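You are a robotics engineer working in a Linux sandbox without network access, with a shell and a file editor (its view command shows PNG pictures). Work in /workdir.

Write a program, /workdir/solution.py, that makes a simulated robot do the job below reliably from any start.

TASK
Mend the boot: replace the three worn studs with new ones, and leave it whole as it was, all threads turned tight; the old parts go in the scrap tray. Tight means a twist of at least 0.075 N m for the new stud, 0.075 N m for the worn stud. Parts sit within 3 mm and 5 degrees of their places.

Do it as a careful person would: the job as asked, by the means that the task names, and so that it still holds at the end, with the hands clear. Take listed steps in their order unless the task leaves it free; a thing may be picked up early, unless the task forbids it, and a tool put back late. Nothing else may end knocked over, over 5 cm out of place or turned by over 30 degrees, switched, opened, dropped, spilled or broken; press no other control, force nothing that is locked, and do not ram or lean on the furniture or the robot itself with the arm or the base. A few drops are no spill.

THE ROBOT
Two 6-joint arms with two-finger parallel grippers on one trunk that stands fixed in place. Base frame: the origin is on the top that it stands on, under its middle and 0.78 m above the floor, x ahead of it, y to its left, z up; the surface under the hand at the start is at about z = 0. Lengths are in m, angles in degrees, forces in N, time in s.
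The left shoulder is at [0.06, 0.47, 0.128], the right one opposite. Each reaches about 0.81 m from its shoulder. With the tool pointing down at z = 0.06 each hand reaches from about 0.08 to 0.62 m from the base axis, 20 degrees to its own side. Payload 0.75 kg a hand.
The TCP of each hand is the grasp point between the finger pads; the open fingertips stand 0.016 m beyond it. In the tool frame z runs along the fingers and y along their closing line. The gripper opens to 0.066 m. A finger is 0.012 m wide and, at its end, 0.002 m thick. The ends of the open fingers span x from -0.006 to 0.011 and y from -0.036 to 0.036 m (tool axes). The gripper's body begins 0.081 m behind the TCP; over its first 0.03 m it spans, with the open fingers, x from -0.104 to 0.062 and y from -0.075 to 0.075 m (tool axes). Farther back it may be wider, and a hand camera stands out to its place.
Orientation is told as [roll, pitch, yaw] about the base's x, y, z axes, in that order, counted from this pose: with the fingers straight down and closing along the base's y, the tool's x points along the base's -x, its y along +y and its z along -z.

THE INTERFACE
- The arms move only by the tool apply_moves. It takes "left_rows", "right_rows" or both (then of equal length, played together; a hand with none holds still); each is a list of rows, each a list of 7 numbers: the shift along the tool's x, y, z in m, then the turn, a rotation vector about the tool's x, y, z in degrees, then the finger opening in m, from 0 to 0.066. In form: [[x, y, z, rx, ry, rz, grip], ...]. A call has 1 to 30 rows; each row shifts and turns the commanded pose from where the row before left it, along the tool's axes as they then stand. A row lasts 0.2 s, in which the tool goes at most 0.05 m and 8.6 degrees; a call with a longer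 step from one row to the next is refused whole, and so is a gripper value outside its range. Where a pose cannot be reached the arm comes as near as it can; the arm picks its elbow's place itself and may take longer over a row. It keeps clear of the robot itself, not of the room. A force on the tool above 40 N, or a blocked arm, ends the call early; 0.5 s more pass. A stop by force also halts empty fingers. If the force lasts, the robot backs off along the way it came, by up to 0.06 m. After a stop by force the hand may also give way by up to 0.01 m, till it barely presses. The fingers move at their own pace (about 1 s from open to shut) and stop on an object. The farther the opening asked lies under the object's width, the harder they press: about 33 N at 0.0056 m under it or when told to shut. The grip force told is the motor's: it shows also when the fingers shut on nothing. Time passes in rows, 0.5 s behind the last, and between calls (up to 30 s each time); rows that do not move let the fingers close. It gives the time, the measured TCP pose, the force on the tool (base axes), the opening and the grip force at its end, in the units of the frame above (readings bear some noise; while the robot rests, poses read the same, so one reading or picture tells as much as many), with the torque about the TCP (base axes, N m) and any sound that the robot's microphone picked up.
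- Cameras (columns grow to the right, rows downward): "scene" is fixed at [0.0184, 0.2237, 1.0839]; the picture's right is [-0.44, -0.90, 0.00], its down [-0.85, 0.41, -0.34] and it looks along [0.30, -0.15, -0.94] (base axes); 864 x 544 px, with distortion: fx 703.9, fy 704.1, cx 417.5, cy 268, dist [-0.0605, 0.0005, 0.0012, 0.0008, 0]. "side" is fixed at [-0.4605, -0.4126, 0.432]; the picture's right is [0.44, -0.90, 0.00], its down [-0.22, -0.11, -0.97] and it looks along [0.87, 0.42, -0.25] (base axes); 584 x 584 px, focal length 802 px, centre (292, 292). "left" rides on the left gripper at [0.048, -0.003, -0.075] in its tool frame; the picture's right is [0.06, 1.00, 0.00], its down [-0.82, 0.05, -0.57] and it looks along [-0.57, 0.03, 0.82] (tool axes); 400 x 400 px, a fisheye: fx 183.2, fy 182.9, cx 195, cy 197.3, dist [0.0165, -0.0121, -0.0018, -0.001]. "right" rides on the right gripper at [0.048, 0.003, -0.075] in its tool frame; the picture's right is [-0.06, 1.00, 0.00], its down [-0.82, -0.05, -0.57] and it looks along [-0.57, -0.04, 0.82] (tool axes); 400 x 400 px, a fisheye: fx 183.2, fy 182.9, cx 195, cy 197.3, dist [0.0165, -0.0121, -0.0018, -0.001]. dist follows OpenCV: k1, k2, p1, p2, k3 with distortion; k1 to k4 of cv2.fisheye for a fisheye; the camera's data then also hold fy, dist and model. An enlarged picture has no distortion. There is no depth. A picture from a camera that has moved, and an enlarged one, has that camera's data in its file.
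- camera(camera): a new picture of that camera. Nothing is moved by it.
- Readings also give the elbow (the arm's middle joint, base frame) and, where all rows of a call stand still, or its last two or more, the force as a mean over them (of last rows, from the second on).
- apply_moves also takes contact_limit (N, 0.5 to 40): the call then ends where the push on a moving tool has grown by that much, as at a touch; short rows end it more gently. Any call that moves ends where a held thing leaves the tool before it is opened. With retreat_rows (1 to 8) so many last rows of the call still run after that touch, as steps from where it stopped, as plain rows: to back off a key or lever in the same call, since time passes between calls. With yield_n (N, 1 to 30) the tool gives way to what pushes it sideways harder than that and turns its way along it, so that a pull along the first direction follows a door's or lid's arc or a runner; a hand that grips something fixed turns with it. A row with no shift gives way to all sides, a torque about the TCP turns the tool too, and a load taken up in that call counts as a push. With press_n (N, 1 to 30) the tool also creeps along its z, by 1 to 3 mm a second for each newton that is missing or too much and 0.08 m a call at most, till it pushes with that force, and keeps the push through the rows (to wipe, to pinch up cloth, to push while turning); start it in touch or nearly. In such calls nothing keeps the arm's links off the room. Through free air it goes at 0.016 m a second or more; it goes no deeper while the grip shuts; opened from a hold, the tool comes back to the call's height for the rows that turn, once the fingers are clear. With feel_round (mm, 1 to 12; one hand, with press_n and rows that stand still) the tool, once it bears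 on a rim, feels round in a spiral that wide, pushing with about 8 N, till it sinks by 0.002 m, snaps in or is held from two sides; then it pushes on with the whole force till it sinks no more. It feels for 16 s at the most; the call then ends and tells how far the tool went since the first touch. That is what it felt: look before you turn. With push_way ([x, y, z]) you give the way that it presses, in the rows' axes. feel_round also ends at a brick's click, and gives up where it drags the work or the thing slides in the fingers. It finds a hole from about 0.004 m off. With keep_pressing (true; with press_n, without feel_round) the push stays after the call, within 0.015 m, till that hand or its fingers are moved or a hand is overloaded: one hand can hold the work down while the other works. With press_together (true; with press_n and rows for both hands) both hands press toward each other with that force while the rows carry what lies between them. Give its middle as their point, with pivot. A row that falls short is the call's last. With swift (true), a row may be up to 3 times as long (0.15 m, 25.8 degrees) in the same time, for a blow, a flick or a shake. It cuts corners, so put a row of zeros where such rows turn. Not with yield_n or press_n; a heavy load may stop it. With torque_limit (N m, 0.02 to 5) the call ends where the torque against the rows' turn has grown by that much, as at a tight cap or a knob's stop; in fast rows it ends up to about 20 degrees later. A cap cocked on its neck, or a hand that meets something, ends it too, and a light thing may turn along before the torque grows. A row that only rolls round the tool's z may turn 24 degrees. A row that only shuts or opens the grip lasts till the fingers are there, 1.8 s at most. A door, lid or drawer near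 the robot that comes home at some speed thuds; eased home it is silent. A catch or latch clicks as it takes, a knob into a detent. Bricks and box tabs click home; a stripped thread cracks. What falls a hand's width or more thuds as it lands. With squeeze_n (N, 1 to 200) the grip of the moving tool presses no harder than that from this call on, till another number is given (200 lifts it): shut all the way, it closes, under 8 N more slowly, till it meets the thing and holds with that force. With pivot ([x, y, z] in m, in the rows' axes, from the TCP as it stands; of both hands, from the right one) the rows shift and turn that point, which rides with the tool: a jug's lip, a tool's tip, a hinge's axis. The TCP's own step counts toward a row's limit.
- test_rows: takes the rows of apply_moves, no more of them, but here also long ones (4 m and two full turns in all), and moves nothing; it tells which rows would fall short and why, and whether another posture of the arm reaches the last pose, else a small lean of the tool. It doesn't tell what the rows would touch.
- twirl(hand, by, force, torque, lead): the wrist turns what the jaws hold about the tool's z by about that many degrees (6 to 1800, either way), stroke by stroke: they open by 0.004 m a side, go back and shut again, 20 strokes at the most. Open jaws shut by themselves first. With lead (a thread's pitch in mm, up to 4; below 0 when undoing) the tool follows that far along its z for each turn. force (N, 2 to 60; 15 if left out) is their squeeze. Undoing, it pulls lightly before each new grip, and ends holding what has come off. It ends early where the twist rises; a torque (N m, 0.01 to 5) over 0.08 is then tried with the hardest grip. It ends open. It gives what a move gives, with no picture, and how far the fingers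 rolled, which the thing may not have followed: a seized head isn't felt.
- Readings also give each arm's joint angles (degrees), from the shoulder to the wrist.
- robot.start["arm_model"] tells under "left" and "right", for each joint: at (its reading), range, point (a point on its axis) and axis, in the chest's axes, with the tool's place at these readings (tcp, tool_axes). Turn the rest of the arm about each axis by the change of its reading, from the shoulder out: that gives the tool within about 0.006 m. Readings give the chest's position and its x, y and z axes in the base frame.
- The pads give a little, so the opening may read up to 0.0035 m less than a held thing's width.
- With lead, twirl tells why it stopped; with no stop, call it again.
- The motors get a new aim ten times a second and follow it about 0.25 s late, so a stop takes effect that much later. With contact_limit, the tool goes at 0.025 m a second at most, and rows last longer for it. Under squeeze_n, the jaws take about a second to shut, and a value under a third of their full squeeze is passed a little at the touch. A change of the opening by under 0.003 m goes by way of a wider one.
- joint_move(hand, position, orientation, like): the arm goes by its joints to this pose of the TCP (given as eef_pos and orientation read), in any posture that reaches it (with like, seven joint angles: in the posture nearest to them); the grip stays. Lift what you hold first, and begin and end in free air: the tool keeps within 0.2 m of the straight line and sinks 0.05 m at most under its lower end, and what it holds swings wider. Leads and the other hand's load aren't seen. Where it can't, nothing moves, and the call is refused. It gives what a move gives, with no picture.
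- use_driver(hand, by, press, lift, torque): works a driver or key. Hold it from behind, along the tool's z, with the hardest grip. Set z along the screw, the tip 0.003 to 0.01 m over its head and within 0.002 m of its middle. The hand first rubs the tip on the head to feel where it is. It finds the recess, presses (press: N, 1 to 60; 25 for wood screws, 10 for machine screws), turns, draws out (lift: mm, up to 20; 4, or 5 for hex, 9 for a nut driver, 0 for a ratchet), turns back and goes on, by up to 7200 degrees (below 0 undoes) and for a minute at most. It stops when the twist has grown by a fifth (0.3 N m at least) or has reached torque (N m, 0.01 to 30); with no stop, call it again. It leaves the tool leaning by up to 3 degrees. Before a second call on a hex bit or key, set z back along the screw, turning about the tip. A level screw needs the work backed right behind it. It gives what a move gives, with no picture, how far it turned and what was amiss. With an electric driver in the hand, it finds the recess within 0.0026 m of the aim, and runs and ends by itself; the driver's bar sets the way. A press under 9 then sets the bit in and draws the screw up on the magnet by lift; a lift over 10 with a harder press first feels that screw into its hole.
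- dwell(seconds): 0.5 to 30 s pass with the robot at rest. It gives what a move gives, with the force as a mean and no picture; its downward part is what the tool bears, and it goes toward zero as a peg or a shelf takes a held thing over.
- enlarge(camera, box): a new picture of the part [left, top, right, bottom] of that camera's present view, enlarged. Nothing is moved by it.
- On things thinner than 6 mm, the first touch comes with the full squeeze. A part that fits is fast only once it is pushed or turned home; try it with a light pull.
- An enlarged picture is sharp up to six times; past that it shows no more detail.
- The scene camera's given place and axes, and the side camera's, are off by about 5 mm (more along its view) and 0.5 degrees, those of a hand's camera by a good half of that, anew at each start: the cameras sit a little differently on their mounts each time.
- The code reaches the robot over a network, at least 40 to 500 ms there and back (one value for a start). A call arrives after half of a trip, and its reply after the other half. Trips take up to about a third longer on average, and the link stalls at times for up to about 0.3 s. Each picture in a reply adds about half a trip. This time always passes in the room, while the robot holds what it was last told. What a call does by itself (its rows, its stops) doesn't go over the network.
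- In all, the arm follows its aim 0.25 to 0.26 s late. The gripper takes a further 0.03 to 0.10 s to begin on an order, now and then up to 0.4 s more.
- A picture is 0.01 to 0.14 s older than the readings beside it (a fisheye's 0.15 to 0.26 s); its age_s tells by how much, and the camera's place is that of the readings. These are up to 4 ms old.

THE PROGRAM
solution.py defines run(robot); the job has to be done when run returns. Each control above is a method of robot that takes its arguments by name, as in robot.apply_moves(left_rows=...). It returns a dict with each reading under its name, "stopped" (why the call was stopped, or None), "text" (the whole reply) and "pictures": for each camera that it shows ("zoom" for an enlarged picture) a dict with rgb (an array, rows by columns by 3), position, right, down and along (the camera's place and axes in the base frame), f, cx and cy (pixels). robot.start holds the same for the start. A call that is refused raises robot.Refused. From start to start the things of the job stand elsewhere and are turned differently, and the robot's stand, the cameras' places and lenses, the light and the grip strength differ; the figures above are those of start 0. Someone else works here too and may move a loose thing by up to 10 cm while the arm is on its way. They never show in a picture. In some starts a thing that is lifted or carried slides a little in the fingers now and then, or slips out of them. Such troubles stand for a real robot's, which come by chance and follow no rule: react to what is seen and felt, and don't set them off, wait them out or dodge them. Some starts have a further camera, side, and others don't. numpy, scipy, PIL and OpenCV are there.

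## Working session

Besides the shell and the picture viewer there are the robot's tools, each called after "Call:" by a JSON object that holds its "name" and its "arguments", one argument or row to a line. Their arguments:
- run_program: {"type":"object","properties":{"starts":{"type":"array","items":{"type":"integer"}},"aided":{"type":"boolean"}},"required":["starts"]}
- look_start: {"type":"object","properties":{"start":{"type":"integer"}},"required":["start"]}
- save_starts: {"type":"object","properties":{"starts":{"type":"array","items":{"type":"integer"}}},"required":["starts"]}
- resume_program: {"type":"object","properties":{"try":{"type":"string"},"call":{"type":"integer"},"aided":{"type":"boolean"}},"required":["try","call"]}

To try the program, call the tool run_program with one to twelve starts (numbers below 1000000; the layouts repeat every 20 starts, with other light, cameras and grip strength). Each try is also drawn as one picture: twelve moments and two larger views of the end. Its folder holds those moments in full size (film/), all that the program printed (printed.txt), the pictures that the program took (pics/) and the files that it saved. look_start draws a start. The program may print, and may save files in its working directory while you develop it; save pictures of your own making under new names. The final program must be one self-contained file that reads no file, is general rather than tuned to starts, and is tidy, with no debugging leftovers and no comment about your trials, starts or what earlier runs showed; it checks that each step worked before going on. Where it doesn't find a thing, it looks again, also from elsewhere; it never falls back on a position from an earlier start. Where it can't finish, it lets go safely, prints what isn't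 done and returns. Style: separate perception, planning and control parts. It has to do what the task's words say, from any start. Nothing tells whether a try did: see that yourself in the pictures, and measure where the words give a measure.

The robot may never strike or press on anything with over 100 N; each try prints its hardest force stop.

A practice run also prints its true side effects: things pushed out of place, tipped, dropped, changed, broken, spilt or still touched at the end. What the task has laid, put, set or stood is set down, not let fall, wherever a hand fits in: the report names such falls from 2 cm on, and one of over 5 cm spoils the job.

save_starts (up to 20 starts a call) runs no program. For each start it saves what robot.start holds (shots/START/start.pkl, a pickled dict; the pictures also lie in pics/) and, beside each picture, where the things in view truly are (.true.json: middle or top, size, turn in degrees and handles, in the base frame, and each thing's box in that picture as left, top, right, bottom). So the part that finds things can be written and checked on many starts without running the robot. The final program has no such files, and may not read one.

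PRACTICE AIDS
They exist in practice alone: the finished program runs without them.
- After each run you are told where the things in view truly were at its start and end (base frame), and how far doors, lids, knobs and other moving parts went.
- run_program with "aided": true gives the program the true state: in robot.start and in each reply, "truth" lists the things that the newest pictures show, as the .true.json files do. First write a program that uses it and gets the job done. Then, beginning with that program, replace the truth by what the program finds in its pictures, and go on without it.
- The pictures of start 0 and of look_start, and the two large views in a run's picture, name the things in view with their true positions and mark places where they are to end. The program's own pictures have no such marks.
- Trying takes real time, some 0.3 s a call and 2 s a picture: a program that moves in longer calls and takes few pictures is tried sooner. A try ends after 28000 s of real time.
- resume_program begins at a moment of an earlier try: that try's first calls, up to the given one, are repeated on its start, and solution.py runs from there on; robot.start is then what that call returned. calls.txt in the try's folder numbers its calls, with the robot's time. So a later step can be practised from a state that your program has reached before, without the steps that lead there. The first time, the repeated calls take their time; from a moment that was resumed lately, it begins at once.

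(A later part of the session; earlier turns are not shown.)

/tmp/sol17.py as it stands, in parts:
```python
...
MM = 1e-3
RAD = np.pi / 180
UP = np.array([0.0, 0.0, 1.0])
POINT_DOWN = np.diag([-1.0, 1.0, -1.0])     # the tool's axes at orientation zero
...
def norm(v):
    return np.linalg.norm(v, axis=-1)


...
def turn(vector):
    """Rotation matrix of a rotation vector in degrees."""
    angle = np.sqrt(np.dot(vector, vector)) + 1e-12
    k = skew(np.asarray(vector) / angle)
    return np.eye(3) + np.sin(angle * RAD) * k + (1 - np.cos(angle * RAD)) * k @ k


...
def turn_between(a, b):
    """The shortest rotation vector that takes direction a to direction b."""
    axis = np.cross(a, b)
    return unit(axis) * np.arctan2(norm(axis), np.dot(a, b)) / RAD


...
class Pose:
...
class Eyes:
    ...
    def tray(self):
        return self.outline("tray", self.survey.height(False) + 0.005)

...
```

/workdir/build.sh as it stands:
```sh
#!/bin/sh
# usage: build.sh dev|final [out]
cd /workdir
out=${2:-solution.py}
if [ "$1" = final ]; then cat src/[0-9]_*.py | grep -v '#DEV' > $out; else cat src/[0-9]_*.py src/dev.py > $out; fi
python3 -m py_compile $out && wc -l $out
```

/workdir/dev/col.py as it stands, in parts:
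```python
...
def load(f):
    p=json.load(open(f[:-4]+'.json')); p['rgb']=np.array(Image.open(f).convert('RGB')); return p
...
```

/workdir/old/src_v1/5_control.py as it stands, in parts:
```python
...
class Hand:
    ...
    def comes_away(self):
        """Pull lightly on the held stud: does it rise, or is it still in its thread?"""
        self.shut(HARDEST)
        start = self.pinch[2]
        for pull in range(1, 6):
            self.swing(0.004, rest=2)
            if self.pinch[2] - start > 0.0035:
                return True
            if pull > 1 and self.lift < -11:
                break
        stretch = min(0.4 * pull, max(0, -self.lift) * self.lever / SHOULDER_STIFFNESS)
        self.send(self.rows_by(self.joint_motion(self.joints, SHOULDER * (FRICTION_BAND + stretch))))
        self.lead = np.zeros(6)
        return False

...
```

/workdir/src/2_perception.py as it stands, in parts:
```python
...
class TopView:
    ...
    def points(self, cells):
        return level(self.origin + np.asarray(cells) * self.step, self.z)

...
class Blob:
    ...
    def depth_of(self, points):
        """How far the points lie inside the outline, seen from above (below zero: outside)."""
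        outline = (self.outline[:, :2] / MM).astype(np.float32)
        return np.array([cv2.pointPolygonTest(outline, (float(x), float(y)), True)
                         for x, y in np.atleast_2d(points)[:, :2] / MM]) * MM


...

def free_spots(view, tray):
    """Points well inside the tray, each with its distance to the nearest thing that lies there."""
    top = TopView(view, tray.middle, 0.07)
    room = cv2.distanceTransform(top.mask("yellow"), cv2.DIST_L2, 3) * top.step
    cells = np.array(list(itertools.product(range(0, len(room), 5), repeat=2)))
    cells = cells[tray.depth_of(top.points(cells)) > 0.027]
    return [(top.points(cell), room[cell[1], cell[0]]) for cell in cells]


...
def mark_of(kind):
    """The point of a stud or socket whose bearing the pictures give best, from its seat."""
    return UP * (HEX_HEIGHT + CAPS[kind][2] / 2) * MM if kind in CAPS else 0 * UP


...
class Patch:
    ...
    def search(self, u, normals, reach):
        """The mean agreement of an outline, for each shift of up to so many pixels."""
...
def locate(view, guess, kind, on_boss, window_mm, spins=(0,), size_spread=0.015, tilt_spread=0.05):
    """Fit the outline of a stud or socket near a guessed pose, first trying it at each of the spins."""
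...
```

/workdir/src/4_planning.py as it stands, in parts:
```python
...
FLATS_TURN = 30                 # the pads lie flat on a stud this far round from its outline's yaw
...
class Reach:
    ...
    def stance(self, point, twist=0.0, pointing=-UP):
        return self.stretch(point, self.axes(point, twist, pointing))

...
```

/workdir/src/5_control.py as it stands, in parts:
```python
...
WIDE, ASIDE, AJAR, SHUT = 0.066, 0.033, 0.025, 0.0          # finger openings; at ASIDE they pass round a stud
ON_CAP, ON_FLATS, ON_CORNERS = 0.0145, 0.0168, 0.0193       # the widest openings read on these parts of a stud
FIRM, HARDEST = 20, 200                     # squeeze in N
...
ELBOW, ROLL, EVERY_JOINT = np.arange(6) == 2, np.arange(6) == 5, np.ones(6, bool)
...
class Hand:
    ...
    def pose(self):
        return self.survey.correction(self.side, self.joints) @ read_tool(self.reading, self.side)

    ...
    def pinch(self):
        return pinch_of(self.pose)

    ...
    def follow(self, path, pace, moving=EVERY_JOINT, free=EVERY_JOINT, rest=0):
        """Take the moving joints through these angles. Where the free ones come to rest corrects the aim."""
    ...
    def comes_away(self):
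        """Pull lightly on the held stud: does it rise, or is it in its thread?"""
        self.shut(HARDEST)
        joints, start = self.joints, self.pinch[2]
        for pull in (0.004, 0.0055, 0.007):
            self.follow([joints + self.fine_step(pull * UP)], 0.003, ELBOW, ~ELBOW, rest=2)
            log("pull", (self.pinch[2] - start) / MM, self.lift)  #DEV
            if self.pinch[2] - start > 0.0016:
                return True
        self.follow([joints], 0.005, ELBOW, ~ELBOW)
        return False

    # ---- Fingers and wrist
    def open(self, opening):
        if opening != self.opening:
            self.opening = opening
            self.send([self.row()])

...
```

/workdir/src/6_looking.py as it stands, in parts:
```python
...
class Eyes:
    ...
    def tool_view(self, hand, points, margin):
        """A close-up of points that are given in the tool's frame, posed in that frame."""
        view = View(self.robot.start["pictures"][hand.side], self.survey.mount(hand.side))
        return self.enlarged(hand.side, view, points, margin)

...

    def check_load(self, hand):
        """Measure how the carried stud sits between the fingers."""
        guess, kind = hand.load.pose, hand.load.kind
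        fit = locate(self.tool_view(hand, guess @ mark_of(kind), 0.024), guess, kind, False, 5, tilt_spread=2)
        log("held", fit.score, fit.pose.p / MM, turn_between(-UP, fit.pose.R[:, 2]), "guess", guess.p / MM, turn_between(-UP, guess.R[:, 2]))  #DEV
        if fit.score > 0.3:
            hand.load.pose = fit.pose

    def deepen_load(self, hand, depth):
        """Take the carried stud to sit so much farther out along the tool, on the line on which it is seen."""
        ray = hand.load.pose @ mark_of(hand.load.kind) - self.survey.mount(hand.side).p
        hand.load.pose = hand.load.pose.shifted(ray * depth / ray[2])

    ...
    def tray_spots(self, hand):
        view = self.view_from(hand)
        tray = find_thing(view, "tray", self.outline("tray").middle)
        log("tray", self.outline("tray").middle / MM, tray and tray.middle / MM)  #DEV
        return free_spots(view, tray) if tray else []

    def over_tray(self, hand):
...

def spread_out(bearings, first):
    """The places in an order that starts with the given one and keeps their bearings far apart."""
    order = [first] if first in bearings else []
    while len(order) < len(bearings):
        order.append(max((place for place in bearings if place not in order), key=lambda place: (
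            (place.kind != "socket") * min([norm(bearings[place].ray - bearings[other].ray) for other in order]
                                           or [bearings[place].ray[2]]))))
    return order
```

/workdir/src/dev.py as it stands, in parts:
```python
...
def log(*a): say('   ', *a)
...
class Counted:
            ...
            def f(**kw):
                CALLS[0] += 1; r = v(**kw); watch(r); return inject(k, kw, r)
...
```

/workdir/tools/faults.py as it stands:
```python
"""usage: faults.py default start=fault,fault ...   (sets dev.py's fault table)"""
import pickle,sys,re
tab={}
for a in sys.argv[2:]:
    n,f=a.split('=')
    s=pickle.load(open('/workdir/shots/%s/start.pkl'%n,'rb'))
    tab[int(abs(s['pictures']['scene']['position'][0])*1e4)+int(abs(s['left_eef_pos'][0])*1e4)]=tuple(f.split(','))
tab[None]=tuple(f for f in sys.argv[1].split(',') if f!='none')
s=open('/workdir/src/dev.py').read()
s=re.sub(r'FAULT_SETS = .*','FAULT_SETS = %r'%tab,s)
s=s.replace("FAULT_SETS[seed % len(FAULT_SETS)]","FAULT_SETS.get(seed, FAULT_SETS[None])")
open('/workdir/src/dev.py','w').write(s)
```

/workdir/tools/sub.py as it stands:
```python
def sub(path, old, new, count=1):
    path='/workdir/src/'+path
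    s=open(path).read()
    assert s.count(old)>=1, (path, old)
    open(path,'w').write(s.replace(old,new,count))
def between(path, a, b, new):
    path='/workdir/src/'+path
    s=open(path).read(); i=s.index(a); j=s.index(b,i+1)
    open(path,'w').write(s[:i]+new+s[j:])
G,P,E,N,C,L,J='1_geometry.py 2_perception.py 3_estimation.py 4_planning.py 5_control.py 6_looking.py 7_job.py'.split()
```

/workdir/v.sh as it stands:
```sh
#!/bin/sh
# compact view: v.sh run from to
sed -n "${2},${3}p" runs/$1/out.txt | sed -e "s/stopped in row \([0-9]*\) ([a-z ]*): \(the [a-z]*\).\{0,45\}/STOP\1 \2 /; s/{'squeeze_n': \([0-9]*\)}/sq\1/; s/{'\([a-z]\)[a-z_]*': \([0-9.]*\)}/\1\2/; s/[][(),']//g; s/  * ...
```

View /tmp/m.png

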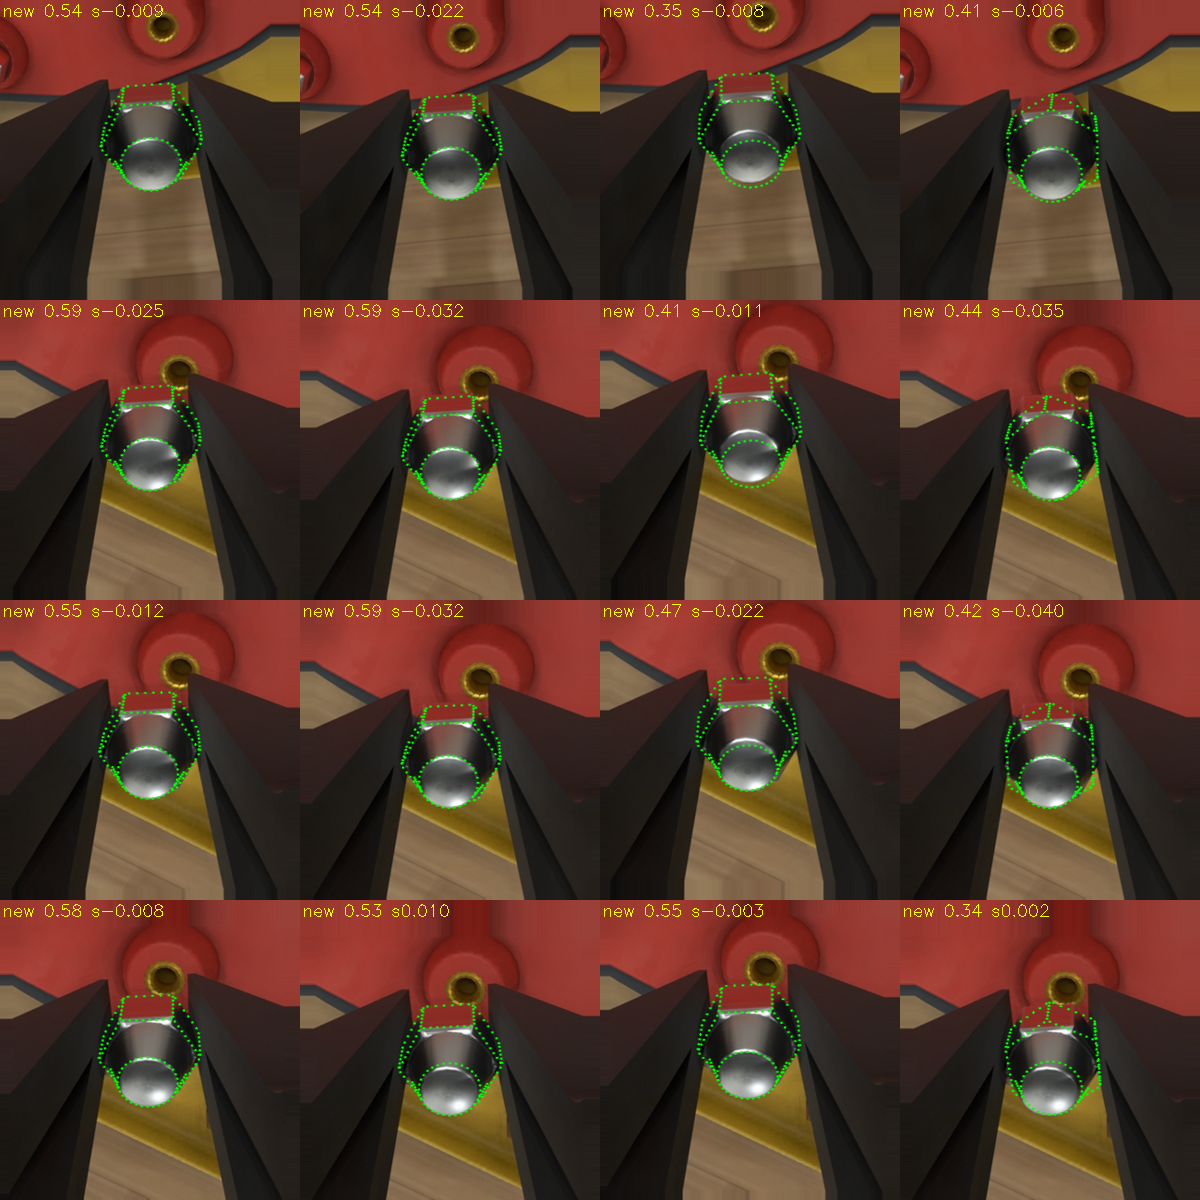

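```bash
cd /workdir && cat > dev/wid2.py <<'E'
import re,glob,numpy as np,collections,sys
R=[]
for d in sorted(glob.glob('runs/02[5-9]_start*')+glob.glob('runs/03*_start*')):
    L=[l for l in open(d+'/out.txt') if not l.strip().startswith('aim')]
    for i,l in enumerate(L):
        w=l.split()
        if w and w[0]=='gripped':
            m=re.search(r"squeeze_n': (\d+)\} \[(.*?)\] lean ([\d.]+) w(-?\d+) el(\d+)",L[i-1])
            if not m: continue
            p=np.array(m.group(2).split(),float); lean=float(m.group(3)); wr=float(m.group(4))
            n=re.search(r"\[([-\d. ]+)\] lean [\d.]+ w(-?\d+) el\d+ g([\d.]+)",L[i+1])
            drift=np.linalg.norm((np.array(n.group(1).split(),float)-p)[:2]) if n else np.nan
            R.append((d[5:],i,int(m.group(1)),lean,wr,float(w[1]),float(w[2]),drift,float(n.group(3)) if n else np.nan,p[2]))
print(len(R))
for lo,hi in((0,4),(4,9),(9,17)):
    W=np.array([r[6] for r in R if lo<=r[3]<hi]); print(lo,hi,len(W),np.histogram(W,[0,14.5,15,15.5,16,16.5,17,17.5,18,18.5,19.3,30])[0])
for r in R:
    if r[6]>17.0 and r[3]<17: print('%s %d sq%d lean %.0f w%.0f h%.1f W%.1f drift %.1f after %.1f z%.0f'%r)
E
python3 dev/wid2.py
```

```text
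1029
0 4 801 [  0   0  42 678  81   0   0   0   0   0   0]
4 9 101 [ 0  0  3 67 30  0  0  0  0  1  0]
9 17 114 [ 0  0  2 11 65 21  9  0  0  2  4]
026_start418 1099 sq20 lean 12 w-100 h0.2 W17.2 drift 0.3 after 17.2 z144
026_start5 612 sq20 lean 11 w99 h0.3 W17.1 drift 1.2 after 16.4 z147
026_start5 619 sq20 lean 11 w98 h-0.3 W17.2 drift 0.3 after 15.9 z147
027_start1 876 sq200 lean 12 w-55 h-0.0 W19.0 drift 14.9 after 0.1 z146
027_start1 947 sq20 lean 12 w151 h-1.5 W19.1 drift 17.1 after 0.0 z145
027_start1 1182 sq20 lean 13 w-128 h0.7 W17.1 drift 0.1 after 16.2 z151
027_start1 1219 sq20 lean 12 w-151 h-3.2 W19.5 drift nan after nan z144
027_start1 1236 sq20 lean 12 w-150 h-1.1 W19.5 drift nan after nan z145
027_start19 775 sq20 lean 4 w-128 h-5.4 W18.9 drift 0.4 after 15.9 z141
027_start612 601 sq20 lean 14 w101 h-0.5 W17.3 drift 1.8 after 15.7 z145
027_start612 817 sq20 lean 14 w-149 h-3.0 W19.3 drift nan after nan z140
027_start612 834 sq20 lean 14 w-100 h-0.8 W20.7 drift nan after nan z141
```

```bash
cd /workdir && sed -n '753p' runs/027_start16/out.txt; cat > dev/pull.py <<'E'
import glob,re
seqs=[]
for d in sorted(glob.glob('runs/02[2-9]_start*')+glob.glob('runs/03*_start*')):
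    cur=[];mode=None;slack=None
    for l in open(d+'/out.txt'):
        w=l.split()
        if not w: continue
        if w[0]=='pull': cur.append((float(w[1]),float(w[2])))
        elif w[0] in('===','slack','gripped','LOOK'):
            if cur: seqs.append((d[5:],mode,slack,cur)); cur=[]
            if w[0]=='===': mode=w[1]
            if w[0]=='slack': slack=float(w[1])
for mode in('take','put'):
    print(mode)
    for d,m,s,c in seqs:
        if m==mode and (mode=='take' and (len(c)>1 or c[0][0]<3) or mode=='put' and c[-1][0]>.9): print('  ',d,s,' '.join('%.1f/%.0f'%x for x in c))
    print(sum(m==mode for _,m,_,_ in seqs))
E
python3 dev/pull.py
```

```text
  #403 t729 l n9  [352.6  48.4 147.9] lean 0.9 w-150 el56 g15.7 F [ 2.5 -3.6  1.8] Tz 0.00 stopped in row 2 (left hand): the force on the tool passed its limit a [] 
take
   022_start216 2310.0 1.9/2 8.2/0
   022_start219 2310.0 2.7/-1 4.4/0
   022_start219 2310.0 -0.4/5 4.1/0
   022_start233 2320.0 2.0/-0 4.5/-0
   023_start302 2310.0 1.1/-2 1.6/-1
   023_start303 2300.0 2.3/-2
   023_start305 2320.0 0.7/2 4.9/0
   023_start305 2300.0 0.8/3 5.5/0
   023_start306 2300.0 2.7/1
   023_start306 2300.0 1.1/2 4.1/-0
   023_start306 2310.0 2.2/0
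   023_start307 2300.0 0.9/2 7.0/0
   023_start308 2260.0 0.3/0 1.4/1 2.4/-1
   023_start308 2310.0 2.8/-1
   024_start400 2290.0 2.8/1
   024_start400 2300.0 0.3/-0 3.9/-0
   024_start409 2290.0 1.4/4 5.9/1
   024_start409 2290.0 2.4/1
   024_start410 2300.0 0.8/3 5.2/0
   024_start411 2320.0 1.3/2 7.3/1
   024_start412 2300.0 1.4/-0 4.5/0
   024_start413 2310.0 0.8/-1 4.1/-1
   024_start414 2300.0 1.5/2 5.9/1
   024_start414 2310.0 2.9/-1
   024_start415 2320.0 0.4/3 1.9/3
   024_start415 2300.0 0.6/2 5.7/-1
   024_start415 2320.0 2.4/-0
   024_start417 2320.0 2.0/1
   024_start417 2320.0 -0.1/3 -0.8/0 5.6/0
   024_start418 2320.0 1.4/3 5.7/0
   024_start418 2300.0 1.2/2 5.5/-0
   025_start400 2300.0 1.1/-1 2.4/-1
   025_start400 2290.0 0.4/3 1.4/3 4.2/1
   025_start400 2310.0 1.5/-1 3.8/-0
   025_start410 2300.0 1.8/2
   025_start516 2310.0 1.4/2 6.0/1
   025_start519 2320.0 0.7/0 4.3/0
   025_start519 2310.0 2.4/-0
   026_start16 2270.0 0.4/3 3.9/-0
   026_start3 2260.0 1.0/-0 5.5/0
   026_start3 2300.0 1.2/1 3.8/-2
   026_start418 2320.0 1.4/2 4.3/-1
   026_start418 2310.0 -0.0/2 0.2/1 4.0/-1
   026_start5 2300.0 0.7/2 3.4/-0
   026_start5 2320.0 1.3/-0 4.2/0
   027_start1 2320.0 1.5/2 6.6/1
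   027_start16 2270.0 1.4/3 6.4/0
   027_start16 2320.0 2.1/1
   027_start16 2310.0 1.7/-1
   027_start602 2290.0 1.2/3 4.7/1
   027_start602 2310.0 0.9/-0 5.3/-1
   027_start610 2300.0 3.0/1
   027_start610 2300.0 -0.1/5 5.7/0
   027_start612 2260.0 0.2/2 3.7/1
   027_start616 2260.0 1.0/3 6.2/1
   027_start616 2320.0 1.3/3 4.2/-0
   027_start616 2310.0 1.3/4 5.4/0
   027_start627 2320.0 1.6/3 4.7/0
122
put
   023_start305 2070.0 3.7/0
   027_start1 2070.0 4.8/0
   027_start1 2070.0 0.9/5 1.1/5 8.9/2
   027_start1 2070.0 0.1/1 2.8/1
   027_start1 2070.0 2.4/1
   027_start1 2070.0 4.1/0
   027_start1 2070.0 2.9/0
127
```

```bash
cd /workdir && n=$(grep -n "=== scrap left" runs/027_start602/out.txt | cut -d: -f1); sh v.sh 027_start602 $n $((n+50)) | grep -v -E "^ aim" | cut -c1-130 | sed '/=== fetch/,$d'; ls runs/027_start602/pics/*left.png | tr '\n' ' ' | sed 's#runs/027_start602/pics/##g'
```

```text
=== scrap left
 #396 t741 l n9 363.9 27. 210.3 L8.7 w-150 el43 g15.5 F 2.2 -2.6 1.1 Tz 0.04 
 #397 t742 l n4 363.3 27.6 210.9 L8.5 w-61 el43 g15.5 F -3.5 5.8 -4. Tz 0.00 
 #398 t746 l n12 249.5 -148.5 205.3 L33.8 w-61 el41 g15.5 F 0.6 -2.8 -0.6 Tz -0.01 
 tray 268.4 -195.7 29.7 268.4 -193.7 29.7
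 #400 t748 l n9 251. -149. 204.9 L34.0 w144 el42 g15.5 F 1.4 -6.8 2.1 Tz 0.02 
 #401 t750 l n5 257.6 -164.9 208.3 L40.8 w139 el42 g15.5 F 1.7 -8.2 3.7 Tz 0.02 
 #402 t754 l n17 261. -162.2 40.9 L27.2 w138 el43 g15.5 F -0.9 2.6 -1.5 Tz 0.01 
 #403 t756 l n4 258.1 -164.4 42.1 L27.0 w139 el42 g15.5 F -1.6 9. -1.8 Tz 0.02 
 settle 1 0.3 0.7 -1.5 0.873
 over tray 0.541
 #405 t758 l n6 258.1 -163.6 41.6 L26.9 w139 el42 g15.5 F -0.8 6.8 -0.4 Tz 0.03 
 lag 1.45 0.275
 #406 t760 l n6 258.1 -163.6 39.8 L27.0 w139 el43 g15.5 F 2.2 -8.2 0.8 Tz -0.02 
 lag 1.68 -0.299
 #407 t762 l n6 257.4 -162.3 35.2 L26.7 w139 el44 g15.5 F -0.5 -1.3 -0.6 Tz -0.02 
 lag -0.967 -0.941
 #408 t763 l n6 257.5 -163.4 35.3 L27.0 w139 el44 g15.5 F -1.1 3.5 -0.3 Tz -0.02 
 lag 1.21 0.282
 #409 t765 l n6 259.3 -163.8 35.6 L27.5 w139 el44 g15.5 F 0.9 -4.3 0.5 Tz 0.00 
 lag 3.5 -0.019
 #410 t767 l n7 257.8 -161.4 29.7 L26.9 w139 el45 g15.5 F -1.2 3.3 -1.1 Tz -0.01 
 lag -0.387 -0.443
 #411 t769 l n6 258.8 -166.2 31.7 L28.2 w139 el45 g15.5 F 0.9 -5.5 0.5 Tz 0.01 
 lag 3.62 -0.713
 #412 t771 l n7 258.5 -162.1 29. L27.2 w138 el45 g15.5 F -0.6 2.8 -0.7 Tz 0.00 
 lag 2.85 -0.178
 #413 t773 l n6 258. -163.7 27.3 L27.5 w138 el46 g15.5 F 1.1 -5.1 0.8 Tz 0.01 
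 lag 3.19 -0.172
 #414 t775 l n6 257.9 -163.5 25.4 L27.6 w138 el46 g15.5 F 1.1 -5.1 0.7 Tz 0.01 
 lag 3.3 0.249
 #415 t777 l n6 257.8 -162.4 22.1 L27.4 w138 el47 g15.5 F 0. -0.8 0.3 Tz -0.03 
 lag 1.97 -0.188
 #416 t779 l n6 259.5 -163.5 22.6 L27.9 w138 el47 g15.5 F 0.8 0. 0.5 Tz -0.00 
000_left.png 392_left.png 399_left.png 449_left.png 455_left.png 478_left.png 483_left.png 493_left.png 499_left.png 579_left.png 
```

```bash
cd /workdir && PYTHONPATH=tools python3 - <<'E'
from sub import *
sub(P, '''def free_spots(view, tray):
    """Points well inside the tray, each with its distance to the nearest thing that lies there."""
''', '''def free_spots(view, tray, overhang):
    """Points well inside the tray, also when shifted by the overhang, each with the free room round it."""
''')
sub(P, '''    cells = cells[tray.depth_of(top.points(cells)) > 0.027]
''', '''    for shift in (0, overhang):
        cells = cells[tray.depth_of(top.points(cells) + shift) > 0.027]
''')
sub(L, "        return free_spots(view, tray) if tray else []\n", "        return free_spots(view, tray, -0.02 * hand.reach.stance(tray.middle).R[:, 2]) if tray else []\n")
between(L, "    def check_load(self, hand):", "    def deepen_load", '''    def check_load(self, hand):
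        """Measure how the carried stud sits between the fingers."""
        guess, kind = hand.load.pose, hand.load.kind
        view = self.tool_view(hand, guess @ mark_of(kind), 0.024)
        fits = {tilt: locate(view, between_pads(guess, kind, tilt), kind, False, 5, tilt_spread=2) for tilt in (0, -6, 6)}
        fit = fits[max(fits, key=lambda tilt: fits[tilt].score - 0.008 * abs(tilt))]
        log("held", fit.score, fit.pose.p / MM, turn_between(-UP, fit.pose.R[:, 2]), "guess", guess.p / MM, turn_between(-UP, guess.R[:, 2]), np.array([100 * f.score for f in fits.values()]))  #DEV
        hand.load.pose = between_pads(fit.pose if fit.score > 0.35 else guess, kind)

''')
sub(L, '''def spread_out(bearings, first):''', '''def between_pads(pose, kind, tilt=0):
    """A held stud's pose in the tool frame, turned to lie flat on the pads, and tilted so much further."""
    tilt = tilt + np.arctan2(-pose.R[0, 2], -pose.R[2, 2]) / RAD
    R = turn([0, tilt, 0]) @ POINT_DOWN @ turn(FLATS_TURN * UP)
    return Pose(pose @ mark_of(kind) - R @ mark_of(kind), R)


def spread_out(bearings, first):''')
sub(C, "ON_CAP, ON_FLATS, ON_CORNERS = 0.0145, 0.0168, 0.0193 ", "ON_CAP, ON_FLATS, ON_CORNERS = 0.0145, 0.0168, 0.0181 ")
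sub(C, '''            if self.pinch[2] - start > 0.0016:
                return True
        self.follow([joints], 0.005, ELBOW, ~ELBOW)
        return False
''', '''            if self.pinch[2] - start > 0.0035:
                break
        if self.pinch[2] - start > 0.0018:
            return True
        self.follow([joints], 0.005, ELBOW, ~ELBOW)
        return False
''')
E
python3 tools/faults.py none 1=blind; sh build.sh dev
```

```text
1965 solution.py
```

Call:
{"name": "run_program", "arguments": {
  "starts": [1,627,612,602,701,703,706,710],
  "aided": true
}}

```text
start 1: the program ran to its end; ended at 1159 s after 579 calls; force stops 0; side effects: none; picture: runs/028_start1/film.png
truly, at the start (base frame, m): new stud middle [0.405, 0.135, 0.148], turned 180.0 degrees; new stud middle [0.255, 0.19, 0.032], turned 180.0 degrees; new stud middle [0.255, 0.143, 0.032], turned 180.0 degrees; new stud middle [0.35, 0.009, 0.148], turned 180.0 degrees; new stud middle [0.412, -0.051, 0.148], turned 180.0 degrees; new stud middle [0.255, 0.096, 0.032], turned 180.0 degrees; worn stud middle [0.36, 0.135, 0.145], turned 180.0 degrees; worn stud middle [0.414, 0.009, 0.145], turned 180.0 degrees; worn stud middle [0.352, -0.051, 0.145], turned 180.0 degrees; scrap tray top [0.268, -0.09, 0.016], turned 180.0 degrees; black football boot middle [0.383, 0.029, 0.078], turned 180.0 degrees; scrap tray middle [0.268, -0.09, 0.023], turned 180.0 degrees; iron last middle [0.33, 0.03, 0.051], turned 180.0 degrees; sponge middle [0.29, 0.4, 0.016]; spray bottle trigger middle [0.616, 0.362, 0.225], turned to -0.0 degrees (shut 0.0, open 20.0); loafer middle [0.36, -0.32, 0.042], turned 0.0 degrees
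truly, at the end (base frame, m): new stud middle [0.405, 0.135, 0.148], turned -180.0 degrees; new stud middle [0.414, 0.009, 0.148], turned -137.0 degrees; new stud middle [0.36, 0.135, 0.148], turned 107.0 degrees; new stud middle [0.35, 0.009, 0.148], turned -180.0 degrees; new stud middle [0.412, -0.051, 0.148], turned -180.0 degrees; new stud middle [0.352, -0.051, 0.148], turned -150.0 degrees; worn stud middle [0.259, -0.059, 0.026], turned 111.0 degrees; worn stud middle [0.263, -0.08, 0.024], turned 6.0 degrees; worn stud middle [0.258, -0.121, 0.026], turned -61.0 degrees; scrap tray top [0.269, -0.09, 0.016], turned -180.0 degrees; loafer middle [0.36, -0.44, 0.042], turned 0.0 degrees; sponge middle [0.29, 0.4, 0.016]; loafer middle [0.36, -0.32, 0.042], turned 0.0 degrees; nail brush middle [0.45, 0.4, 0.017], turned 10.0 degrees; microfibre cloth middle [0.37, 0.67, 0.006]; water jug middle [0.635, 0.52, 0.09], turned -70.0 degrees
truly, parts that move: spray bottle trigger turns from 0 (shut) to 20 (open) degrees: -0 at the start, -0 to -0 on the way, -0 at the end; right drawer of the bench slides from 0 (shut) to 360 (open) mm: 0 at the start, 0 to 0 on the way, 0 at the end
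The boot is mended.

start 627: the program ran to its end; ended at 1140 s after 564 calls; force stops 0; side effects: none; picture: runs/028_start627/film.png
truly, at the start (base frame, m): new stud middle [0.405, 0.135, 0.148], turned 180.0 degrees; new stud middle [0.255, 0.19, 0.032], turned 180.0 degrees; new stud middle [0.255, 0.143, 0.032], turned 180.0 degrees; new stud middle [0.35, 0.009, 0.148], turned 180.0 degrees; new stud middle [0.412, -0.051, 0.148], turned 180.0 degrees; new stud middle [0.255, 0.096, 0.032], turned 180.0 degrees; worn stud middle [0.36, 0.135, 0.145], turned 180.0 degrees; worn stud middle [0.414, 0.009, 0.145], turned 180.0 degrees; worn stud middle [0.352, -0.051, 0.145], turned 180.0 degrees; scrap tray top [0.268, -0.09, 0.016], turned 180.0 degrees; black football boot middle [0.383, 0.029, 0.078], turned 180.0 degrees; scrap tray middle [0.268, -0.09, 0.023], turned 180.0 degrees; iron last middle [0.33, 0.03, 0.051], turned 180.0 degrees; loafer middle [0.36, -0.32, 0.042], turned 0.0 degrees; sponge middle [0.29, 0.4, 0.016]; spray bottle trigger middle [0.616, 0.362, 0.225], turned to -0.0 degrees (shut 0.0, open 20.0)
truly, at the end (base frame, m): new stud middle [0.405, 0.135, 0.148], turned 180.0 degrees; new stud middle [0.414, 0.009, 0.148], turned -152.0 degrees; new stud middle [0.36, 0.135, 0.148], turned 92.0 degrees; new stud middle [0.35, 0.009, 0.148], turned 180.0 degrees; new stud middle [0.412, -0.051, 0.148], turned 180.0 degrees; new stud middle [0.352, -0.051, 0.148], turned -165.0 degrees; worn stud middle [0.248, -0.055, 0.024], turned 53.0 degrees; worn stud middle [0.284, -0.083, 0.024], turned 126.0 degrees; worn stud middle [0.26, -0.118, 0.026], turned -60.0 degrees; scrap tray top [0.268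, -0.09, 0.016], turned -180.0 degrees; loafer middle [0.36, -0.44, 0.042], turned 0.0 degrees; sponge middle [0.29, 0.4, 0.016]; loafer middle [0.36, -0.32, 0.042], turned 0.0 degrees; spray bottle trigger middle [0.616, 0.362, 0.225], turned to -0.0 degrees (shut 0.0, open 20.0); nail brush middle [0.45, 0.4, 0.017], turned 10.0 degrees; microfibre cloth middle [0.37, 0.67, 0.006]
truly, parts that move: spray bottle trigger turns from 0 (shut) to 20 (open) degrees: -0 at the start, -0 to -0 on the way, -0 at the end
The boot is mended.

start 612: the program ran to its end; ended at 1109 s after 569 calls; force stops 0; side effects: none; picture: runs/028_start612/film.png
truly, at the start (base frame, m): new stud middle [0.405, 0.135, 0.148], turned 180.0 degrees; new stud middle [0.255, 0.19, 0.032], turned 180.0 degrees; new stud middle [0.255, 0.143, 0.032], turned 180.0 degrees; new stud middle [0.35, 0.009, 0.148], turned 180.0 degrees; new stud middle [0.412, -0.051, 0.148], turned 180.0 degrees; new stud middle [0.255, 0.096, 0.032], turned 180.0 degrees; worn stud middle [0.36, 0.135, 0.145], turned 180.0 degrees; worn stud middle [0.414, 0.009, 0.145], turned 180.0 degrees; worn stud middle [0.352, -0.051, 0.145], turned 180.0 degrees; scrap tray top [0.268, -0.09, 0.016], turned 180.0 degrees; black football boot middle [0.383, 0.029, 0.078], turned 180.0 degrees; scrap tray middle [0.268, -0.09, 0.023], turned 180.0 degrees; iron last middle [0.33, 0.03, 0.051], turned 180.0 degrees; sponge middle [0.29, 0.4, 0.016]; loafer middle [0.36, -0.32, 0.042], turned 0.0 degrees; spray bottle trigger middle [0.616, 0.362, 0.225], turned to -0.0 degrees (shut 0.0, open 20.0)
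truly, at the end (base frame, m): new stud middle [0.405, 0.135, 0.148], turned -180.0 degrees; new stud middle [0.36, 0.135, 0.148], turned -133.0 degrees; new stud middle [0.414, 0.009, 0.148], turned 104.0 degrees; new stud middle [0.35, 0.009, 0.148], turned -180.0 degrees; new stud middle [0.412, -0.051, 0.148], turned 180.0 degrees; new stud middle [0.352, -0.051, 0.148], turned -150.0 degrees; worn stud middle [0.263, -0.058, 0.026], turned 50.0 degrees; worn stud middle [0.275, -0.08, 0.024], turned 8.0 degrees; worn stud middle [0.259, -0.116, 0.026], turned -59.0 degrees; scrap tray top [0.268, -0.09, 0.016], turned 180.0 degrees; loafer middle [0.36, -0.44, 0.042], turned 0.0 degrees; sponge middle [0.29, 0.4, 0.016]; loafer middle [0.36, -0.32, 0.042], turned 0.0 degrees; nail brush middle [0.45, 0.4, 0.017], turned 10.0 degrees; microfibre cloth middle [0.37, 0.67, 0.006]; water jug middle [0.635, 0.52, 0.09], turned -70.0 degrees
truly, parts that move: spray bottle trigger turns from 0 (shut) to 20 (open) degrees: -0 at the start, -0 to -0 on the way, -0 at the end
The boot is mended.

start 602: the program ran to its end; ended at 1043 s after 568 calls; force stops 0; side effects: none; picture: runs/028_start602/film.png
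truly, at the start (base frame, m): new stud middle [0.405, 0.035, 0.148], turned 180.0 degrees; new stud middle [0.255, 0.09, 0.032], turned 180.0 degrees; new stud middle [0.255, 0.043, 0.032], turned 180.0 degrees; new stud middle [0.35, -0.091, 0.148], turned 180.0 degrees; new stud middle [0.412, -0.151, 0.148], turned 180.0 degrees; new stud middle [0.255, -0.004, 0.032], turned 180.0 degrees; worn stud middle [0.36, 0.035, 0.145], turned 180.0 degrees; worn stud middle [0.414, -0.091, 0.145], turned 180.0 degrees; worn stud middle [0.352, -0.151, 0.145], turned 180.0 degrees; scrap tray top [0.268, -0.19, 0.016], turned 180.0 degrees; black football boot middle [0.383, -0.071, 0.078], turned 180.0 degrees; scrap tray middle [0.268, -0.19, 0.023], turned 180.0 degrees; iron last middle [0.33, -0.07, 0.051], turned 180.0 degrees; microfibre cloth middle [0.37, 0.57, 0.006]; sponge middle [0.29, 0.3, 0.016]; loafer middle [0.36, -0.42, 0.042], turned 0.0 degrees
truly, at the end (base frame, m): new stud middle [0.404, 0.035, 0.148], turned -180.0 degrees; new stud middle [0.359, 0.035, 0.148], turned 180.0 degrees; new stud middle [0.352, -0.151, 0.148], turned -99.0 degrees; new stud middle [0.35, -0.091, 0.148], turned -180.0 degrees; new stud middle [0.412, -0.151, 0.148], turned -180.0 degrees; new stud middle [0.414, -0.091, 0.148], turned -156.0 degrees; worn stud middle [0.277, -0.163, 0.024], turned 30.0 degrees; worn stud middle [0.258, -0.188, 0.026], turned -66.0 degrees; worn stud middle [0.259, -0.22, 0.026], turned -69.0 degrees; scrap tray top [0.269, -0.189, 0.016], turned -180.0 degrees; loafer middle [0.36, -0.42, 0.042], turned 0.0 degrees; loafer middle [0.36, -0.54, 0.042], turned 0.0 degrees; microfibre cloth middle [0.37, 0.57, 0.006]; sponge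 middle [0.29, 0.3, 0.016]; nail brush middle [0.45, 0.3, 0.017], turned 10.0 degrees; spray bottle trigger middle [0.616, 0.262, 0.225], turned to -0.0 degrees (shut 0.0, open 20.0)
truly, parts that move: spray bottle trigger turns from 0 (shut) to 20 (open) degrees: -0 at the start, -0 to -0 on the way, -0 at the end; middle drawer of the bench slides from 0 (shut) to 360 (open) mm: 0 at the start, 0 to 0 on the way, 0 at the end
Looking over the bench again: a stud slipped out of the fingers
The boot is mended.

start 701: the program ran to its end; ended at 1001 s after 557 calls; force stops 0; side effects: none; picture: runs/028_start701/film.png
truly, at the start (base frame, m): new stud middle [0.405, 0.135, 0.148], turned 180.0 degrees; new stud middle [0.255, 0.19, 0.032], turned 180.0 degrees; new stud middle [0.255, 0.143, 0.032], turned 180.0 degrees; new stud middle [0.35, 0.009, 0.148], turned 180.0 degrees; new stud middle [0.412, -0.051, 0.148], turned 180.0 degrees; new stud middle [0.255, 0.096, 0.032], turned 180.0 degrees; worn stud middle [0.36, 0.135, 0.145], turned 180.0 degrees; worn stud middle [0.414, 0.009, 0.145], turned 180.0 degrees; worn stud middle [0.352, -0.051, 0.145], turned 180.0 degrees; scrap tray top [0.268, -0.09, 0.016], turned 180.0 degrees; black football boot middle [0.383, 0.029, 0.078], turned 180.0 degrees; scrap tray middle [0.268, -0.09, 0.023], turned 180.0 degrees; iron last middle [0.33, 0.03, 0.051], turned 180.0 degrees; sponge middle [0.29, 0.4, 0.016]; spray bottle trigger middle [0.616, 0.362, 0.225], turned to -0.0 degrees (shut 0.0, open 20.0); loafer middle [0.36, -0.32, 0.042], turned 0.0 degrees
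truly, at the end (base frame, m): new stud middle [0.404, 0.135, 0.148], turned -180.0 degrees; new stud middle [0.414, 0.009, 0.148], turned -137.0 degrees; new stud middle [0.359, 0.135, 0.148], turned 91.0 degrees; new stud middle [0.35, 0.009, 0.148], turned -180.0 degrees; new stud middle [0.412, -0.051, 0.148], turned -180.0 degrees; new stud middle [0.352, -0.051, 0.148], turned -162.0 degrees; worn stud middle [0.262, -0.069, 0.026], turned 108.0 degrees; worn stud middle [0.269, -0.093, 0.024], turned 52.0 degrees; worn stud middle [0.257, -0.12, 0.026], turned -61.0 degrees; scrap tray top [0.268, -0.09, 0.016], turned -180.0 degrees; loafer middle [0.36, -0.44, 0.042], turned 0.0 degrees; sponge middle [0.29, 0.4, 0.016]; loafer middle [0.36, -0.32, 0.042], turned 0.0 degrees; nail brush middle [0.45, 0.4, 0.017], turned 10.0 degrees; spray bottle trigger middle [0.616, 0.362, 0.225], turned to -0.0 degrees (shut 0.0, open 20.0); microfibre cloth middle [0.37, 0.67, 0.006]
truly, parts that move: spray bottle trigger turns from 0 (shut) to 20 (open) degrees: -0 at the start, -0 to -0 on the way, -0 at the end; middle drawer of the bench slides from 0 (shut) to 360 (open) mm: 0 at the start, 0 to 0 on the way, 0 at the end
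The boot is mended.

start 703: the program ran to its end; ended at 1078 s after 570 calls; force stops 0; side effects: none; picture: runs/028_start703/film.png
truly, at the start (base frame, m): new stud middle [0.405, 0.135, 0.148], turned 180.0 degrees; new stud middle [0.255, 0.19, 0.032], turned 180.0 degrees; new stud middle [0.255, 0.143, 0.032], turned 180.0 degrees; new stud middle [0.35, 0.009, 0.148], turned 180.0 degrees; new stud middle [0.412, -0.051, 0.148], turned 180.0 degrees; new stud middle [0.255, 0.096, 0.032], turned 180.0 degrees; worn stud middle [0.36, 0.135, 0.145], turned 180.0 degrees; worn stud middle [0.414, 0.009, 0.145], turned 180.0 degrees; worn stud middle [0.352, -0.051, 0.145], turned 180.0 degrees; scrap tray top [0.268, -0.09, 0.016], turned 180.0 degrees; black football boot middle [0.383, 0.029, 0.078], turned 180.0 degrees; scrap tray middle [0.268, -0.09, 0.023], turned 180.0 degrees; iron last middle [0.33, 0.03, 0.051], turned 180.0 degrees; sponge middle [0.29, 0.4, 0.016]; spray bottle trigger middle [0.616, 0.362, 0.225], turned to -0.0 degrees (shut 0.0, open 20.0); loafer middle [0.36, -0.32, 0.042], turned 0.0 degrees
truly, at the end (base frame, m): new stud middle [0.405, 0.135, 0.148], turned 180.0 degrees; new stud middle [0.36, 0.135, 0.148], turned -133.0 degrees; new stud middle [0.414, 0.009, 0.148], turned 88.0 degrees; new stud middle [0.35, 0.009, 0.148], turned 180.0 degrees; new stud middle [0.412, -0.051, 0.148], turned 180.0 degrees; new stud middle [0.352, -0.051, 0.148], turned -150.0 degrees; worn stud middle [0.259, -0.057, 0.026], turned 50.0 degrees; worn stud middle [0.259, -0.084, 0.024], turned 125.0 degrees; worn stud middle [0.26, -0.123, 0.026], turned -60.0 degrees; scrap tray top [0.269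, -0.09, 0.016], turned 180.0 degrees; loafer middle [0.36, -0.44, 0.042], turned 0.0 degrees; sponge middle [0.29, 0.4, 0.016]; loafer middle [0.36, -0.32, 0.042], turned 0.0 degrees; nail brush middle [0.45, 0.4, 0.017], turned 10.0 degrees; microfibre cloth middle [0.37, 0.67, 0.006]; water jug middle [0.635, 0.52, 0.09], turned -70.0 degrees
truly, parts that move: spray bottle trigger turns from 0 (shut) to 20 (open) degrees: -0 at the start, -0 to -0 on the way, -0 at the end
The boot is mended.

start 706: the program ran to its end; ended at 1159 s after 609 calls; force stops 0; side effects: none; picture: runs/028_start706/film.png
truly, at the start (base frame, m): new stud middle [0.405, 0.035, 0.148], turned 180.0 degrees; new stud middle [0.255, 0.09, 0.032], turned 180.0 degrees; new stud middle [0.255, 0.043, 0.032], turned 180.0 degrees; new stud middle [0.35, -0.091, 0.148], turned 180.0 degrees; new stud middle [0.412, -0.151, 0.148], turned 180.0 degrees; new stud middle [0.255, -0.004, 0.032], turned 180.0 degrees; worn stud middle [0.36, 0.035, 0.145], turned 180.0 degrees; worn stud middle [0.414, -0.091, 0.145], turned 180.0 degrees; worn stud middle [0.352, -0.151, 0.145], turned 180.0 degrees; scrap tray top [0.268, -0.19, 0.016], turned 180.0 degrees; black football boot middle [0.383, -0.071, 0.078], turned 180.0 degrees; scrap tray middle [0.268, -0.19, 0.023], turned 180.0 degrees; iron last middle [0.33, -0.07, 0.051], turned 180.0 degrees; sponge middle [0.29, 0.3, 0.016]; spray bottle trigger middle [0.616, 0.262, 0.225], turned to -0.0 degrees (shut 0.0, open 20.0); nail brush middle [0.45, 0.3, 0.017], turned 10.0 degrees
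truly, at the end (base frame, m): new stud middle [0.406, 0.035, 0.148], turned 180.0 degrees; new stud middle [0.361, 0.035, 0.148], turned -140.0 degrees; new stud middle [0.415, -0.091, 0.148], turned -98.0 degrees; new stud middle [0.351, -0.091, 0.148], turned 180.0 degrees; new stud middle [0.413, -0.151, 0.148], turned 180.0 degrees; new stud middle [0.353, -0.151, 0.148], turned -172.0 degrees; worn stud middle [0.283, -0.199, 0.024], turned 26.0 degrees; worn stud middle [0.259, -0.18, 0.026], turned -125.0 degrees; worn stud middle [0.26, -0.218, 0.026], turned -68.0 degrees; scrap tray top [0.269, -0.19, 0.016], turned 180.0 degrees; loafer middle [0.36, -0.42, 0.042], turned 0.0 degrees; loafer middle [0.36, -0.54, 0.042], turned 0.0 degrees; microfibre cloth middle [0.37, 0.57, 0.006]; sponge middle [0.29, 0.3, 0.016]; nail brush middle [0.45, 0.3, 0.017], turned 10.0 degrees; spray bottle trigger middle [0.616, 0.262, 0.225], turned to -0.0 degrees (shut 0.0, open 20.0)
truly, parts that move: spray bottle trigger turns from 0 (shut) to 20 (open) degrees: -0 at the start, -0 to -0 on the way, -0 at the end; middle drawer of the bench slides from 0 (shut) to 360 (open) mm: 0 at the start, 0 to 0 on the way, 0 at the end
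The boot is mended.

start 710: the program ran to its end; ended at 1082 s after 555 calls; force stops 0; side effects: none; picture: runs/028_start710/film.png
truly, at the start (base frame, m): new stud middle [0.405, 0.085, 0.148], turned 180.0 degrees; new stud middle [0.255, 0.14, 0.032], turned 180.0 degrees; new stud middle [0.255, 0.093, 0.032], turned 180.0 degrees; new stud middle [0.35, -0.041, 0.148], turned 180.0 degrees; new stud middle [0.412, -0.101, 0.148], turned 180.0 degrees; new stud middle [0.255, 0.046, 0.032], turned 180.0 degrees; worn stud middle [0.36, 0.085, 0.145], turned 180.0 degrees; worn stud middle [0.414, -0.041, 0.145], turned 180.0 degrees; worn stud middle [0.352, -0.101, 0.145], turned 180.0 degrees; scrap tray top [0.268, -0.14, 0.016], turned 180.0 degrees; black football boot middle [0.383, -0.021, 0.078], turned 180.0 degrees; scrap tray middle [0.268, -0.14, 0.023], turned 180.0 degrees; iron last middle [0.33, -0.02, 0.051], turned 180.0 degrees; sponge middle [0.29, 0.35, 0.016]; spray bottle trigger middle [0.616, 0.312, 0.225], turned to -0.0 degrees (shut 0.0, open 20.0); loafer middle [0.36, -0.37, 0.042], turned 0.0 degrees
truly, at the end (base frame, m): new stud middle [0.405, 0.085, 0.148], turned -180.0 degrees; new stud middle [0.36, 0.085, 0.148], turned -137.0 degrees; new stud middle [0.414, -0.041, 0.148], turned -169.0 degrees; new stud middle [0.35, -0.041, 0.148], turned 180.0 degrees; new stud middle [0.412, -0.101, 0.148], turned 180.0 degrees; new stud middle [0.352, -0.101, 0.148], turned -153.0 degrees; worn stud middle [0.254, -0.117, 0.024], turned -102.0 degrees; worn stud middle [0.265, -0.148, 0.024], turned -31.0 degrees; worn stud middle [0.259, -0.172, 0.026], turned -64.0 degrees; scrap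 tray top [0.269, -0.14, 0.016], turned 180.0 degrees; loafer middle [0.36, -0.49, 0.042], turned 0.0 degrees; loafer middle [0.36, -0.37, 0.042], turned 0.0 degrees; sponge middle [0.29, 0.35, 0.016]; nail brush middle [0.45, 0.35, 0.017], turned 10.0 degrees; microfibre cloth middle [0.37, 0.62, 0.006]; spray bottle trigger middle [0.616, 0.312, 0.225], turned to -0.0 degrees (shut 0.0, open 20.0)
truly, parts that move: spray bottle trigger turns from 0 (shut) to 20 (open) degrees: -0 at the start, -0 to -0 on the way, -0 at the end; middle drawer of the bench slides from 0 (shut) to 360 (open) mm: 0 at the start, 0 to 0 on the way, 0 at the end
The boot is mended.
```

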